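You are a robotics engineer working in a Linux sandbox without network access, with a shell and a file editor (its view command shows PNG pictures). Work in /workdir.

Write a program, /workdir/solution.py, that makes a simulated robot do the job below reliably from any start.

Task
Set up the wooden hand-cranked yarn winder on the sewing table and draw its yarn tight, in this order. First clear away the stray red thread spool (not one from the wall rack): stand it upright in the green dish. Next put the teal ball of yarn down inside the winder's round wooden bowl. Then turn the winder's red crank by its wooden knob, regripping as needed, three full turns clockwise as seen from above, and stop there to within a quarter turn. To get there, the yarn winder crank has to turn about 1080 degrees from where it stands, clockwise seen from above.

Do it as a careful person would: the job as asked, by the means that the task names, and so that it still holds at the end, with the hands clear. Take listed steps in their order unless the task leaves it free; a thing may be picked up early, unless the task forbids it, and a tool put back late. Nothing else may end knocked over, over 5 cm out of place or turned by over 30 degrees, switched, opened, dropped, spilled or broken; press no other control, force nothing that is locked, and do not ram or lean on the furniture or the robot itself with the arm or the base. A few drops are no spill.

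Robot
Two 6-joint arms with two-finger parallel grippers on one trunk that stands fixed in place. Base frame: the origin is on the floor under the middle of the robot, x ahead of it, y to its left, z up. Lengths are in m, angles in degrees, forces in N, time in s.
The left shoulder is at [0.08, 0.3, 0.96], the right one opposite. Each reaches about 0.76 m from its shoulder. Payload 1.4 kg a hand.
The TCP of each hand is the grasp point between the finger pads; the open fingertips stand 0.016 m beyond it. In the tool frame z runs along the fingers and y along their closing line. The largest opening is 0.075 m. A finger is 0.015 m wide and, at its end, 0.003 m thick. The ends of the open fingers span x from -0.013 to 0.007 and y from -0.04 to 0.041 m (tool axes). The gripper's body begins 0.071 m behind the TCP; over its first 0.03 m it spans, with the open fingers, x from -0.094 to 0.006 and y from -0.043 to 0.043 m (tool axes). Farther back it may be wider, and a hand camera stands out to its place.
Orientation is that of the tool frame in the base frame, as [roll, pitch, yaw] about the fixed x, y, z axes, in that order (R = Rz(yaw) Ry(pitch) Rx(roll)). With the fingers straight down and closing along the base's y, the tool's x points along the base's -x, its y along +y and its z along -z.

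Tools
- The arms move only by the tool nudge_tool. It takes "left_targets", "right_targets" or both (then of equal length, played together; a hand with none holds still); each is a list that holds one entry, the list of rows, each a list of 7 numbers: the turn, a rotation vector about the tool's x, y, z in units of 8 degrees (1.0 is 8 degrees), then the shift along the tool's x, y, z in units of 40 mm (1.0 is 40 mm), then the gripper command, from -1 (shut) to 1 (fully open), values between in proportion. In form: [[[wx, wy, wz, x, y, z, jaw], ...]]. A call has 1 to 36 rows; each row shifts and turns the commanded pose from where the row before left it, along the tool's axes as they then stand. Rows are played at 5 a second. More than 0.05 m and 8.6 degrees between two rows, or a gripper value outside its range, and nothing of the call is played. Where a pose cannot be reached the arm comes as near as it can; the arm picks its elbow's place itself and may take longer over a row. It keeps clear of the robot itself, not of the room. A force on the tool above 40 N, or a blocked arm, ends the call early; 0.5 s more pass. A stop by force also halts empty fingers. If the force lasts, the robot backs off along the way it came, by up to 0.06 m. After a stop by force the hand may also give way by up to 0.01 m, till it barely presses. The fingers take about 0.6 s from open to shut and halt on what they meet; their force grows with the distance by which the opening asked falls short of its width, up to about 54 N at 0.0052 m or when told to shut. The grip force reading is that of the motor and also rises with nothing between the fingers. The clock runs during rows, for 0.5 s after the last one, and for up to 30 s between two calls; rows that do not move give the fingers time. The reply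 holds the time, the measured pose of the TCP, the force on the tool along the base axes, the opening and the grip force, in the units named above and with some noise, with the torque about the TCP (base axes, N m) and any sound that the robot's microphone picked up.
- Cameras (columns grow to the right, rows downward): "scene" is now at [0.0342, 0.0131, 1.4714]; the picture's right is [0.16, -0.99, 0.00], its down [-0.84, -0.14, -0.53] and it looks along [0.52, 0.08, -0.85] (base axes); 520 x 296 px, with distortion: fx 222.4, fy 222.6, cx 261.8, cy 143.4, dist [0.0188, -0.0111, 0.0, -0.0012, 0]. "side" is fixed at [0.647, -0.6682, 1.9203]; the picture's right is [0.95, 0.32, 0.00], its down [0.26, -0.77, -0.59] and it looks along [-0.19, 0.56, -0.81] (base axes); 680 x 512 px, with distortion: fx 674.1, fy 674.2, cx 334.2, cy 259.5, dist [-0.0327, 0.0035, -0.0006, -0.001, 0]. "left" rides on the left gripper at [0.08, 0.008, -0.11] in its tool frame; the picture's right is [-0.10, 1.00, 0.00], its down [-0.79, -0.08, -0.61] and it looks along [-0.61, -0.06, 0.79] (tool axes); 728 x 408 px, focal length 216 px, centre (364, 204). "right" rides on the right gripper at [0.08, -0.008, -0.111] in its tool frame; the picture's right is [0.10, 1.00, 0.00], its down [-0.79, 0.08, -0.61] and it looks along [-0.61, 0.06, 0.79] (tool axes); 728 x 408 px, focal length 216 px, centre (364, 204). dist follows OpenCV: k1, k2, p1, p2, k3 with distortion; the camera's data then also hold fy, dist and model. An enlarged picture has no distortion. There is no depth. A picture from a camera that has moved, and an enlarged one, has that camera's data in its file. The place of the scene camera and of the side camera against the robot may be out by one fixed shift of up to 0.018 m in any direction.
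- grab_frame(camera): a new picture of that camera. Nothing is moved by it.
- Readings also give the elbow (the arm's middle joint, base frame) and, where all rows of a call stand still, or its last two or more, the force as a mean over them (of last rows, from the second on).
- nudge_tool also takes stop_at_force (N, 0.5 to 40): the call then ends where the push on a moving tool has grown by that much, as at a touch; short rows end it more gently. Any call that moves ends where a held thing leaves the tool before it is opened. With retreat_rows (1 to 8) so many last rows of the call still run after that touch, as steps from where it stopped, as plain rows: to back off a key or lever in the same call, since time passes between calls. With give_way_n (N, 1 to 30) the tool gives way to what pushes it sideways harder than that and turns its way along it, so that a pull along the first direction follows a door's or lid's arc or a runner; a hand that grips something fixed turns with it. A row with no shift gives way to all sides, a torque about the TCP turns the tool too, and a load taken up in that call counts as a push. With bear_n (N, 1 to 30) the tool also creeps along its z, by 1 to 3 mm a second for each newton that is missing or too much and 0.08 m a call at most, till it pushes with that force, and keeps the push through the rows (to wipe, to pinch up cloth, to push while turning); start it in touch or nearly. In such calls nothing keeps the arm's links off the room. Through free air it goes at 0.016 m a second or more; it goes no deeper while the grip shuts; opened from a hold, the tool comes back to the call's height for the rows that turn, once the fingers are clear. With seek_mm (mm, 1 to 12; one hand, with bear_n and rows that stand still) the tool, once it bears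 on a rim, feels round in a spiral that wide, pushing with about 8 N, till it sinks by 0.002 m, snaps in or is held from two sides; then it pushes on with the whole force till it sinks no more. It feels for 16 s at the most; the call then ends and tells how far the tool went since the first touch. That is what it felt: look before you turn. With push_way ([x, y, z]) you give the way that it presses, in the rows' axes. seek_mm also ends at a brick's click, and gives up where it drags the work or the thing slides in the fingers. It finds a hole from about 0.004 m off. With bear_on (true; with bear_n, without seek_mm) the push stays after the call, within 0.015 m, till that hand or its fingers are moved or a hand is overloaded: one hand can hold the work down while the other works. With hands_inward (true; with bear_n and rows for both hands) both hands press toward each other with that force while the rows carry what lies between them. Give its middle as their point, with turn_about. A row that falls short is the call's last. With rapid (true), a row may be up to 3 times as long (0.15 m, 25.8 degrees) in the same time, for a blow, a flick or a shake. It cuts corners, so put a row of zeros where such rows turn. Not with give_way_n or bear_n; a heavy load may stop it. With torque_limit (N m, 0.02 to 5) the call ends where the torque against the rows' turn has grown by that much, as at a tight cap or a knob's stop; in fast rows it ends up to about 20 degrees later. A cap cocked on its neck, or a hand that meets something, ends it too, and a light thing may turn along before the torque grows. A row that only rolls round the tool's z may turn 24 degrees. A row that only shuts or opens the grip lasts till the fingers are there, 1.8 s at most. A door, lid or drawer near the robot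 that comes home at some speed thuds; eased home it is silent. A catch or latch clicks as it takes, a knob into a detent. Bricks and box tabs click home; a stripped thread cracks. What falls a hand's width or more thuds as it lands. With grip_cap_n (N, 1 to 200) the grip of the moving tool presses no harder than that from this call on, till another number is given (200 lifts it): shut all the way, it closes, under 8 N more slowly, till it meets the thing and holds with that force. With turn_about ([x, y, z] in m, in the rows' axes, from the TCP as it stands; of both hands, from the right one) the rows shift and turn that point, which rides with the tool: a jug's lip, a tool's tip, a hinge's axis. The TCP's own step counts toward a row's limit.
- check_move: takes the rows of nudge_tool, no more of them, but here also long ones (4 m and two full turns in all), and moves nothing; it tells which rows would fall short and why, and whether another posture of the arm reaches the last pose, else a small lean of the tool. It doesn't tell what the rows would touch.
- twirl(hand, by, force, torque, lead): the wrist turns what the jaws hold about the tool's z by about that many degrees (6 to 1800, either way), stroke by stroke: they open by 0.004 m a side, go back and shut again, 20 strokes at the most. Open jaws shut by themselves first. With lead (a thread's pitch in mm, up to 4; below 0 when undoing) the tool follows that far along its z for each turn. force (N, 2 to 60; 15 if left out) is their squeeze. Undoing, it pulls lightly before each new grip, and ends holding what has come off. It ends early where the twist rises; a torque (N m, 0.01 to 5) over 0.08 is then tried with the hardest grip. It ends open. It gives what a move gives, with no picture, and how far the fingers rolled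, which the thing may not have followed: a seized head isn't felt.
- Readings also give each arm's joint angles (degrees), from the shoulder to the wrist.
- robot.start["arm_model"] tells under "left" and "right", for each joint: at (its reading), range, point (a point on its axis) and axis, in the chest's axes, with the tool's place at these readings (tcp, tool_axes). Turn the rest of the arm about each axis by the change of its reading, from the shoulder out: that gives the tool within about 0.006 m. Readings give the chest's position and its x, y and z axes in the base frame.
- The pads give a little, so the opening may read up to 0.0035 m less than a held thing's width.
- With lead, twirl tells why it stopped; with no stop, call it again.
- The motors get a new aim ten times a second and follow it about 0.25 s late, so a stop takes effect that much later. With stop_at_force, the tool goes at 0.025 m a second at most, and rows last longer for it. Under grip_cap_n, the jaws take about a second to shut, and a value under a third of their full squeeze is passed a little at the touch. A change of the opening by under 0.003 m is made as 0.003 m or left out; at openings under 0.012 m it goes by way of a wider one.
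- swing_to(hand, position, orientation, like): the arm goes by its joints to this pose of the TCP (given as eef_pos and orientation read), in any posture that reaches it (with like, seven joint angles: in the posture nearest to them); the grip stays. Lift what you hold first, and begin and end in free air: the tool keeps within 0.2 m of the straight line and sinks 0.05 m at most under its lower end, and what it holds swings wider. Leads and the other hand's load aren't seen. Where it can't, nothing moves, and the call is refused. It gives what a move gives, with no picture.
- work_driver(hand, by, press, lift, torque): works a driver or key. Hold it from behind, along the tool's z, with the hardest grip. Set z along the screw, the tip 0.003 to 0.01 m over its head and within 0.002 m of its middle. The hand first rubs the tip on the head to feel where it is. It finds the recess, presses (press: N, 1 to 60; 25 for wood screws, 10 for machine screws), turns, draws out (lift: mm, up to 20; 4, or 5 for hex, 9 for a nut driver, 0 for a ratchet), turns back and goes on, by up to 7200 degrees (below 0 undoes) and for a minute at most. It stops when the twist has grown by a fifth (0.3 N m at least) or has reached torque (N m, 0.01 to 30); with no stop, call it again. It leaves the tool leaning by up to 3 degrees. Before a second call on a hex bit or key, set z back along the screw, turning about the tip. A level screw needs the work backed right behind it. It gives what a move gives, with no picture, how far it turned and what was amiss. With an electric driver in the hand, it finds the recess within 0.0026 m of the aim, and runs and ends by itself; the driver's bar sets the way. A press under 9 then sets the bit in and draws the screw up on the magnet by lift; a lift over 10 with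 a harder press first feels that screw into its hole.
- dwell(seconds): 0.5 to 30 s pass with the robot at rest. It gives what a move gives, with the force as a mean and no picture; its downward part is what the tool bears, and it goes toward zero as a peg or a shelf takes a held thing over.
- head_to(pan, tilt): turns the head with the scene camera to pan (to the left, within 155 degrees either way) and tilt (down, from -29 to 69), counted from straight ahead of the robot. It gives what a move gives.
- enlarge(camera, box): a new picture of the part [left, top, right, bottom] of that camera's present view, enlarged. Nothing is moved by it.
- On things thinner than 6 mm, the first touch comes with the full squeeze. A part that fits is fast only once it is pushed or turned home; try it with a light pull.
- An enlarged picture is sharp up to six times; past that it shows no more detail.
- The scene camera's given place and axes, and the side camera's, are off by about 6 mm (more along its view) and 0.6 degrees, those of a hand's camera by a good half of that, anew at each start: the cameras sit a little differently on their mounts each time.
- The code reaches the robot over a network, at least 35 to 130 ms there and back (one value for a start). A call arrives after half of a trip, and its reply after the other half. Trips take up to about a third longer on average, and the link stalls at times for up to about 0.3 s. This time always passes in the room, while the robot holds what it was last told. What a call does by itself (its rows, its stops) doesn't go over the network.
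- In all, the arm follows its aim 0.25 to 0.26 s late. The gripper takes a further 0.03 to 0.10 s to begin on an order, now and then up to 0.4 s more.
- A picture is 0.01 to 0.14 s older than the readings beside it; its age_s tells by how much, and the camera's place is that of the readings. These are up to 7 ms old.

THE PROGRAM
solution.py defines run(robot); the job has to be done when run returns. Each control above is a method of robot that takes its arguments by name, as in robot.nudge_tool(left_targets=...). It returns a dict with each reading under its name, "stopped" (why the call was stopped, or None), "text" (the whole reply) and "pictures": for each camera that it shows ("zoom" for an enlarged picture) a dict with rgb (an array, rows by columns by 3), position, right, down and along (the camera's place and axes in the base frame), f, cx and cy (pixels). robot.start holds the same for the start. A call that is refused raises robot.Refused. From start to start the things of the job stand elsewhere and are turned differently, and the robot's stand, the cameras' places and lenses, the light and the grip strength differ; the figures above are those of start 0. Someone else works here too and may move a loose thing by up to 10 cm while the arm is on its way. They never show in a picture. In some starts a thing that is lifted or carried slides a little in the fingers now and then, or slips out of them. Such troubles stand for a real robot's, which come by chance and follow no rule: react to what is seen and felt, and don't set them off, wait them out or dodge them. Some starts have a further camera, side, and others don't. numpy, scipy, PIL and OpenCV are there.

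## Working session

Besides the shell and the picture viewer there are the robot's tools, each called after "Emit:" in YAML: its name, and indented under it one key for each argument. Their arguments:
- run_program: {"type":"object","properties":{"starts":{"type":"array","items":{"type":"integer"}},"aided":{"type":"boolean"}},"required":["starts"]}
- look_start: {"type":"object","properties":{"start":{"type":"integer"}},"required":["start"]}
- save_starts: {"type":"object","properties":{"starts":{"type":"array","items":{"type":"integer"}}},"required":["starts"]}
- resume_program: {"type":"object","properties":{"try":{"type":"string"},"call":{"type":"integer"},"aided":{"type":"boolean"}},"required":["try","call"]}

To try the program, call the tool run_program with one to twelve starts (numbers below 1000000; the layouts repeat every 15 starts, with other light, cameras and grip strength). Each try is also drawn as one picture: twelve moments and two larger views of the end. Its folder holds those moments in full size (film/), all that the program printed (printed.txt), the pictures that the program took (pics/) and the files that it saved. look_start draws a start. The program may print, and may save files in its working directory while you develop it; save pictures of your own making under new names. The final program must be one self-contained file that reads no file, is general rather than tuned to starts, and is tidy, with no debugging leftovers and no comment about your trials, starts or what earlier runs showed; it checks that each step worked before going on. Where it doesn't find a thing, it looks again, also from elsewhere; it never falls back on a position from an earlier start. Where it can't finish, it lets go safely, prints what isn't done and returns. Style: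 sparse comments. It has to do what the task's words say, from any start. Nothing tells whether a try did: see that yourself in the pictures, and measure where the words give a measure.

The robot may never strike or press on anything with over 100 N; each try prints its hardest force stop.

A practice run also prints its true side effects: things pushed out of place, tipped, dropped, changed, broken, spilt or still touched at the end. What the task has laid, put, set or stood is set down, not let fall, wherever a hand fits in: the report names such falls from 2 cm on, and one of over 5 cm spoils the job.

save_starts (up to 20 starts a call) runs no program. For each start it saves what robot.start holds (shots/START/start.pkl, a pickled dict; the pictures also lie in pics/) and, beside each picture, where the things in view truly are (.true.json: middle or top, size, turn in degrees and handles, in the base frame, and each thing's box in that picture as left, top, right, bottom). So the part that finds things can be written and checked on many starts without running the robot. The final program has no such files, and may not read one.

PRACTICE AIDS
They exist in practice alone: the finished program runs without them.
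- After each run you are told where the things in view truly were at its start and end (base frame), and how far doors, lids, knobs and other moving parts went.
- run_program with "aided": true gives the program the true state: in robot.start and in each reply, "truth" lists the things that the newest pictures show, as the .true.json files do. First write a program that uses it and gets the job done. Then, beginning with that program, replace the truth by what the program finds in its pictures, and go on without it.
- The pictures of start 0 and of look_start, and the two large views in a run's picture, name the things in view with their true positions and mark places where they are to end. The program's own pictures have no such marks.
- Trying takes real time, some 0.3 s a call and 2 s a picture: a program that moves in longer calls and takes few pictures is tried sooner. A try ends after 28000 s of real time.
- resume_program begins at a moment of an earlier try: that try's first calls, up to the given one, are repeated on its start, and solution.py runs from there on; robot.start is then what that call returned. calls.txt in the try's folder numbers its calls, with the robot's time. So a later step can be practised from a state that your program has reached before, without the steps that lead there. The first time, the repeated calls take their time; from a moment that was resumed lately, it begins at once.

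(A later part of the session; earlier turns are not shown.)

View /workdir/a.png

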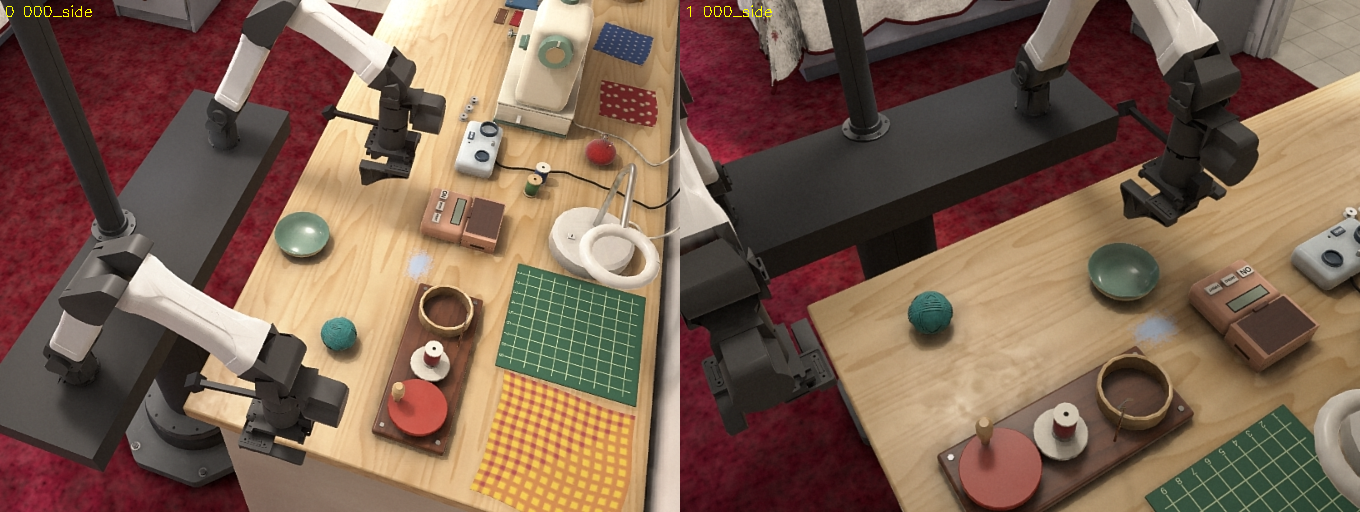

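```bash
cd /workdir && python3 - <<'E'
import pickle,numpy as np
A=[];b=[]
for i,px in((0,(290,113)),(1,(439,117))):
    c=pickle.load(open(f'shots/{i}/start.pkl','rb'))['pictures']['side']
    d=np.array(c['along'])+(px[0]-c['cx'])/c['f']*np.array(c['right'])+(px[1]-c['cy'])/c['f']*np.array(c['down']);d/=np.linalg.norm(d)
    M=np.eye(3)-np.outer(d,d);A.append(M);b.append(M@c['position'])
print(np.linalg.lstsq(np.vstack(A),np.hstack(b),rcond=None))
L=pickle.load(open('runs/003_start0/log.pkl','rb'))
print(L[16]['read']['text']); print(L[1]['truth'])
E
grep -v PIC runs/003_start0/printed.txt | cut -c1-170 | sed -n 1,48p
```

```text
(array([0.1605074 , 0.43738078, 0.84537095]), array([1.07144305e-06]), np.int32(3), array([1.41421356, 1.39372474, 0.23985695]))
t: 20.5
left_eef_pos: [0.3964, 0.3014, 0.8856]
left_orientation: [-179.7, 0.0, -179.9]
left_ft_force: [0.0, 0.0, 0.3]
left_mean force: [-0.12, 0.41, 0.1]
left_torque: [0.0, -0.04, 0.0]
left_finger_gap: 0.075
left_grip_force: 0.1
left_joint angles: [-0.3, 26.6, 0.0, 93.3, 60.1, 89.7, -0.2]
left_elbow: [0.1979, 0.3009, 1.196]
right_eef_pos: [0.6304, -0.0611, 0.8454]
right_orientation: [179.9, 45.6, -157.4]
right_ft_force: [3.4, 1.7, 0.1]
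right_mean force: [-3.62, -1.55, 0.47]
right_torque: [-0.04, 0.05, 0.03]
right_finger_gap: 0.0306
right_grip_force: 15.9
right_joint angles: [22.7, 54.5, 0.0, 65.0, 14.9, 90.0, 0.1]
right_elbow: [0.2769, -0.2087, 1.113]
right joints allow a turn about the tool's z of: [120.0, -120.0]
chest position: [0.0, -0.0, 0.9599]
chest axes: [[1.0, 0.0, 0.0], [0.0, 1.0, 0.0], [0.0, 0.0, 1.0]]
head pan, tilt: [9.2, 58.2]
[{'name': 'thread spool', 'centre': [0.63, -0.06, 0.839], 'size': [0.032, 0.03, 0.046], 'yaw': 90.0, 'tilt': 0, 'foot_top_z': [0.816, 0.862]}, {'name': 'button dish', 'centre': [0.301, 0.146, 0.795], 'size': [0.116, 0.11, 0.029], 'yaw': -160.0, 'tilt': 0, 'foot_top_z': [0.78, 0.809]}, {'name': 'leftover yarn', 'centre': [0.452, -0.058, 0.809], 'size': [0.068, 0.068, 0.057], 'yaw': 160.0, 'tilt': 0, 'foot_top_z': [0.78, 0.837]}, {'name': 'yarn bowl', 'top': [0.63, 0.055, 0.798], 'size': [0.09, 0.09], 'yaw': -90.0}, {'name': 'yarn winder crank', 'centre': [0.625, -0.155, 0.82], 'handles': [[0.592, -0.155, 0.855]], 'moves': 'turns', 'axis': [0.0, 0.0, -1.0], 'pivot': [0.63, -0.155, 0.81], 'now': 90.0, 'shut_open': [0.0, 360.0]}, {'name': 'label maker word key', 'centre': [0.558, 0.3, 0.822], 'handles': [[0.558, 0.3, 0.824]], 'moves': 'slides', 'axis': [0.0, 0.0, -1.0], 'now': -0.0, 'shut_open': [0.0, 0.002]}, {'name': 'label maker power key', 'centre': [0.558, 0.334, 0.822], 'handles': [[0.558, 0.334, 0.824]], 'moves': 'slides', 'axis': [0.0, 0.0, -1.0], 'now': -0.0, 'shut_open': [0.0, 0.002]}, {'name': 'label maker print key', 'centre': [0.558, 0.266, 0.822], 'handles': [[0.558, 0.266, 0.824]], 'moves': 'slides', 'axis': [0.0, 0.0, -1.0], 'now': -0.0, 'shut_open': [0.0, 0.002]}, {'name': 'label maker', 'centre': [0.61, 0.3, 0.8], 'size': [0.115, 0.16, 0.04], 'yaw': -90.0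, 'tilt': 0, 'foot_top_z': [0.78, 0.82]}, {'name': 'tape cover', 'centre': [0.653, 0.3, 0.822], 'handles': [[0.62, 0.3, 0.827]], 'moves': 'turns', 'axis': [0.0, 1.0, 0.0], 'pivot': [0.689, 0.3, 0.822], 'now': -0.0, 'shut_open': [0.0, 100.0]}, {'name': 'winder spindle', 'centre': [0.612, 0.475, 0.823], 'moves': 'turns', 'axis': [0.0, 0.0, 1.0], 'pivot': [0.612, 0.475, 0.82], 'now': 0.0, 'shut_open': [0.0, 360.0]}, {'name': 'bobbin winder start key', 'centre': [0.575, 0.534, 0.822], 'handles': [[0.575, 0.534, 0.824]], 'moves': 'slides', 'axis': [0.0, 0.0, -1.0], 'now': -0.0, 'shut_open': [0.0, 0.002]}, {'name': 'bobbin winder', 'centre': [0.6, 0.52, 0.806], 'size': [0.15, 0.085, 0.052], 'yaw': -90.0, 'tilt': 0, 'foot_top_z': [0.78, 0.832]}, {'name': 'yarn winder platter', 'centre': [0.63, -0.065, 0.813], 'moves': 'turns', 'axis': [0.0, 0.0, 1.0], 'pivot': [0.63, -0.065, 0.81], 'now': 270.0, 'shut_open': [0.0, 360.0]}, {'name': 'empty bobbin', 'centre': [0.54, 0.63, 0.786], 'size': [0.021, 0.02, 0.012], 'yaw': 90.0, 'tilt': 0, 'foot_top_z': [0.78, 0.792]}, {'name': 'thread spool', 'centre': [0.737, 0.442, 0.803], 'size': [0.032, 0.03, 0.046], 'yaw': -64.0, 'tilt': 0, 'foot_top_z': [0.78, 0.826]}]
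t=3.0 right p [ 0.3964 -0.2976  0.9591] err [-1.4  0.9 -5.1] [-0.   0.9  0.1] F [-0.4, -0.2, -3.0] gap 0.075 0.0 
t=6.3 right p [ 0.5539 -0.0946  0.9417] err [ 0.7 -0.8  6.7] [ 0.3 -0.5 -0.5] F [-0.9, -1.7, 2.0] gap 0.075 0.0 
t=7.1 right p [ 0.5528 -0.0936  0.9324] err [ 1.5 -1.3  8.1] [ 0.3 -0.5 -0.4] F [1.1, 0.7, 2.7] gap 0.075 0.0 
t=8.0 right p [ 0.5517 -0.093   0.9297] err [ 1.3 -1.3  7.7] [ 0.2 -0.6 -0.3] F [0.6, -1.2, 1.9] gap 0.075 0.0 
t=9.3 right p [ 0.586  -0.0786  0.8825] err [-3.6 -3.4  2.8] [-0.   0.1 -0.3] F [-8.2, -3.4, -1.2] gap 0.075 0.0 
t=10.2 right p [ 0.5922 -0.0758  0.8877] err [-1.8 -2.5  3.5] [ 0.2 -0.6 -0.3] F [-6.1, -2.2, -0.5] gap 0.075 0.1 
t=11.0 right p [ 0.5923 -0.0758  0.8878] err [-0.5 -1.9  3.9] [ 0.2 -0.6 -0.3] F [-5.9, -3.3, -0.6] gap 0.075 0.1 
t=11.8 right p [ 0.5922 -0.0757  0.8879] err [ 0.6 -1.2  4.3] [ 0.2 -0.6 -0.3] F [-1.4, -0.8, 1.2] gap 0.075 0.1 
t=13.9 right p [ 0.6301 -0.0609  0.845 ] err [ 0.7 -2.1  4.3] [ 0.3 -0.4 -0.3] F [-9.6, -2.8, 0.3] gap 0.075 0.0 
t=18.7 right p [ 0.6303 -0.061   0.8453] err [ 0.9 -2.2  4.6] [ 0.3 -0.5 -0.2] F [1.8, 0.8, 0.6] gap 0.0306 16.4 
t=20.5 right p [ 0.6304 -0.0611  0.8454] err [ 1.  -2.3  4.7] [ 0.3 -0.5 -0.2] F [3.4, 1.7, 0.1] gap 0.0306 15.9 
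t=22.1 right p [ 0.6268 -0.0607  0.9081] err [ -2.2  -3.  -12.2] [-0.4  1.3 -0.1] F [6.5, 2.3, -1.2] gap 0.0306 16.0 
t=27.0 right p [0.303  0.1474 0.9302] err [-0.2 -1.6 -8. ] [-1.   0.6 -0. ] F [2.6, 3.5, -1.2] gap 0.0306 16.3 
t=27.8 right p [0.3032 0.1483 0.9307] err [ 1.8  0.5 -3.7] [-0.6  0.3 -0.2] F [4.9, 5.9, -0.2] gap 0.0306 15.7 
t=29.4 right p [0.3003 0.1459 0.8745] err [1.1 0.4 4.8] [ 0.1 -0.2 -0.3] F [1.6, 3.6, 0.9] gap 0.0306 16.5 
t=31.3 right p [0.3007 0.1455 0.8656] err [ 0.9 -0.1  3.6] [ 0.3 -0.1 -0.3] F [-0.3, 1.5, 1.4] gap 0.0306 16.4 
t=32.6 right p [0.3018 0.1474 0.8307] err [1.7 1.3 3.3] [ 0.4 -0.1 -0.3] F [1.6, 2.2, 1.6] gap 0.0306 16.2 
t=33.8 right p [0.3007 0.1453 0.8279] err [1.3 0.5 0.2] [ 0.2 -0.1 -0.3] F [2.4, 4.1, -0.3] gap 0.0306 16.4 
t=34.6 right p [0.2988 0.1449 0.8274] err [-0.9 -0.5 -3.1] [-0.1  0.  -0.1] F [-1.1, -1.9, -1.4] gap 0.0306 15.7 
t=35.7 right p [0.3003 0.1437 0.8278] err [-1.3 -2.7 -5.9] [-0.6  0.3 -0.2] F [-2.5, -4.6, -1.2] gap 0.0306 16.2 
t=36.9 right p [0.3006 0.1447 0.8285] err [-1.  -1.7 -1.2] [-0.4  0.2 -0.2] F [0.1, 1.8, 0.7] gap 0.0306 16.1 
t=38.0 right p [0.3015 0.1475 0.8303] err [-0.1  1.1  4.6] [ 0.4 -0.1  0. ] F [-1.0, -1.2, 2.5] gap 0.0306 16.2 
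t=39.1 right p [0.3018 0.147  0.8264] err [0.2 0.6 4.7] [0.2 0.1 0. ] F [0.7, 2.9, 0.1] gap 0.0306 16.1 
t=40.6 right p [0.3014 0.1465 0.8211] err [-0.2  0.1  3.4] [ 0.1 -0.1  0. ] F [-0.4, 0.1, 1.1] gap 0.0306 16.6 
t=41.5 right p [0.3015 0.1471 0.817 ] err [-0.1  0.7  3.3] [0.2 0.1 0. ] F [-0.8, -0.3, -0.7] gap 0.0306 16.1 
t=42.5 right p [0.3024 0.1492 0.816 ] err [0.8 2.8 6.3] [ 0.6 -0.3  0.1] F [-0.1, 0.9, 1.6] gap 0.0306 16.0 
t=44.2 right p [0.3025 0.1492 0.816 ] err [0.9 2.8 6.3] [ 0.6 -0.3  0.1] F [-0.7, 0.3, 1.2] gap 0.0527 0.0 
t=45.9 right p [0.2748 0.0992 0.864 ] err [ 0.1  2.5 -2.3] [0.1 0.  0.2] F [2.9, 6.1, -1.3] gap 0.0527 0.1 
t=50.8 right p [ 0.4179 -0.2521  0.9633] err [-2.   0.4  1. ] [0.  0.  0.2] F [-4.2, 1.7, -1.7] gap 0.0747 0.1 
t=52.3 left p [0.3951 0.3013 0.9583] err [-1.3  0.1 -7.3] [-0.   1.1  0. ] F [-0.3, -0.1, -2.8] gap 0.075 0.0 
t=56.1 left p [ 3.911e-01 -7.000e-04  9.054e-01] err [0.5 0.2 4.2] [-0.7 -0.2  0. ] F [2.9, -1.7, 1.2] gap 0.075 0.1 
t=56.9 left p [3.902e-01 1.000e-04 8.951e-01] err [1.1 1.  4.3] [-0.6 -0.1  0.1] F [1.1, -1.0, 2.7] gap 0.075 0.1 
t=57.8 left p [ 3.897e-01 -8.000e-04  8.945e-01] err [1.4 0.9 4.9] [-0.6 -0.3  0. ] F [-0.3, 1.1, 2.7] gap 0.075 0.1 
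t=59.3 left p [ 0.4167 -0.0266  0.8478] err [-2.6  3.7  1.2] [-0.   0.3 -0. ] F [-6.2, 5.9, 0.8] gap 0.075 0.0 
t=60.1 left p [ 0.4224 -0.0323  0.8538] err [-0.4  0.5  4. ] [-0.6 -0.3 -0. ] F [-2.0, 3.1, 0.1] gap 0.075 0.1 
t=61.0 left p [ 0.4223 -0.0322  0.8537] err [ 1. -2.  6.] [-0.6 -0.4 -0. ] F [1.2, -0.7, -0.2] gap 0.075 0.0 
t=61.8 left p [ 0.4201 -0.0297  0.8503] err [ 0.3 -2.   4.7] [-0.4 -0.1 -0. ] F [0.8, -0.6, 2.5] gap 0.075 0.0 
t=63.8 left p [ 0.4479 -0.0549  0.8063] err [-3.8  1.1  2. ] [ 0.   0.2 -0. ] F [-5.4, 5.5, 2.4] gap 0.075 0.1 
t=64.6 left p [ 0.4535 -0.06    0.8107] err [-1.9 -1.2  3.9] [-0.5 -0.3 -0. ] F [-5.3, 6.1, 1.8] gap 0.075 0.0 
t=65.4 left p [ 0.4539 -0.0596  0.8108] err [-0.2 -2.6  5.6] [-0.5 -0.3  0.1] F [0.2, -0.5, 2.8] gap 0.075 0.1 
t=66.2 left p [ 0.4529 -0.0586  0.8093] err [ 0.5 -3.1  5.7] [-0.5 -0.3  0.1] F [1.3, -0.2, 2.0] gap 0.075 0.1 
t=68.5 left p [ 0.4526 -0.0592  0.8097] err [ 0.2 -3.7  6.1] [-0.5 -0.5  0. ] F [1.5, -1.3, -0.3] gap 0.0552 6.2 
t=69.8 left p [ 0.4535 -0.0584  0.8094] err [ 1.1 -2.9  5.8] [-0.5 -0.4  0.1] F [-0.9, 0.3, 0.7] gap 0.049 7.2 
t=71.5 left p [ 0.4464 -0.0517  0.888 ] err [ -4.5   3.4 -15.2] [1.2 1.4 0.1] F [0.0, 0.0, -3.7] gap 0.0467 10.8 
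t=74.6 left p [0.633  0.0524 0.9337] err [-1.5  0.8  1.5] [ 0.2  0.4 -0.3] F [-14.7, 5.9, -3.4] gap 0.0467 11.2 
t=75.4 left p [0.6316 0.0528 0.9136] err [-0.2 -1.1 -3.6] [ 0.4  1.  -0.3] F [11.5, -5.2, 1.8] gap 0.0467 10.8 
t=76.8 left p [0.6264 0.0553 0.8663] err [-3.8 -0.8 -9.3] [ 0.6  1.4 -0.3] F [-1.4, -0.7, -0.9] gap 0.0467 11.1 
t=77.6 left p [0.6292 0.0543 0.8751] err [-4.2 -1.5 -5.6] [ 0.4  1.  -0.3] F [-6.8, 2.5, -2.0] gap 0.0467 10.9 
```

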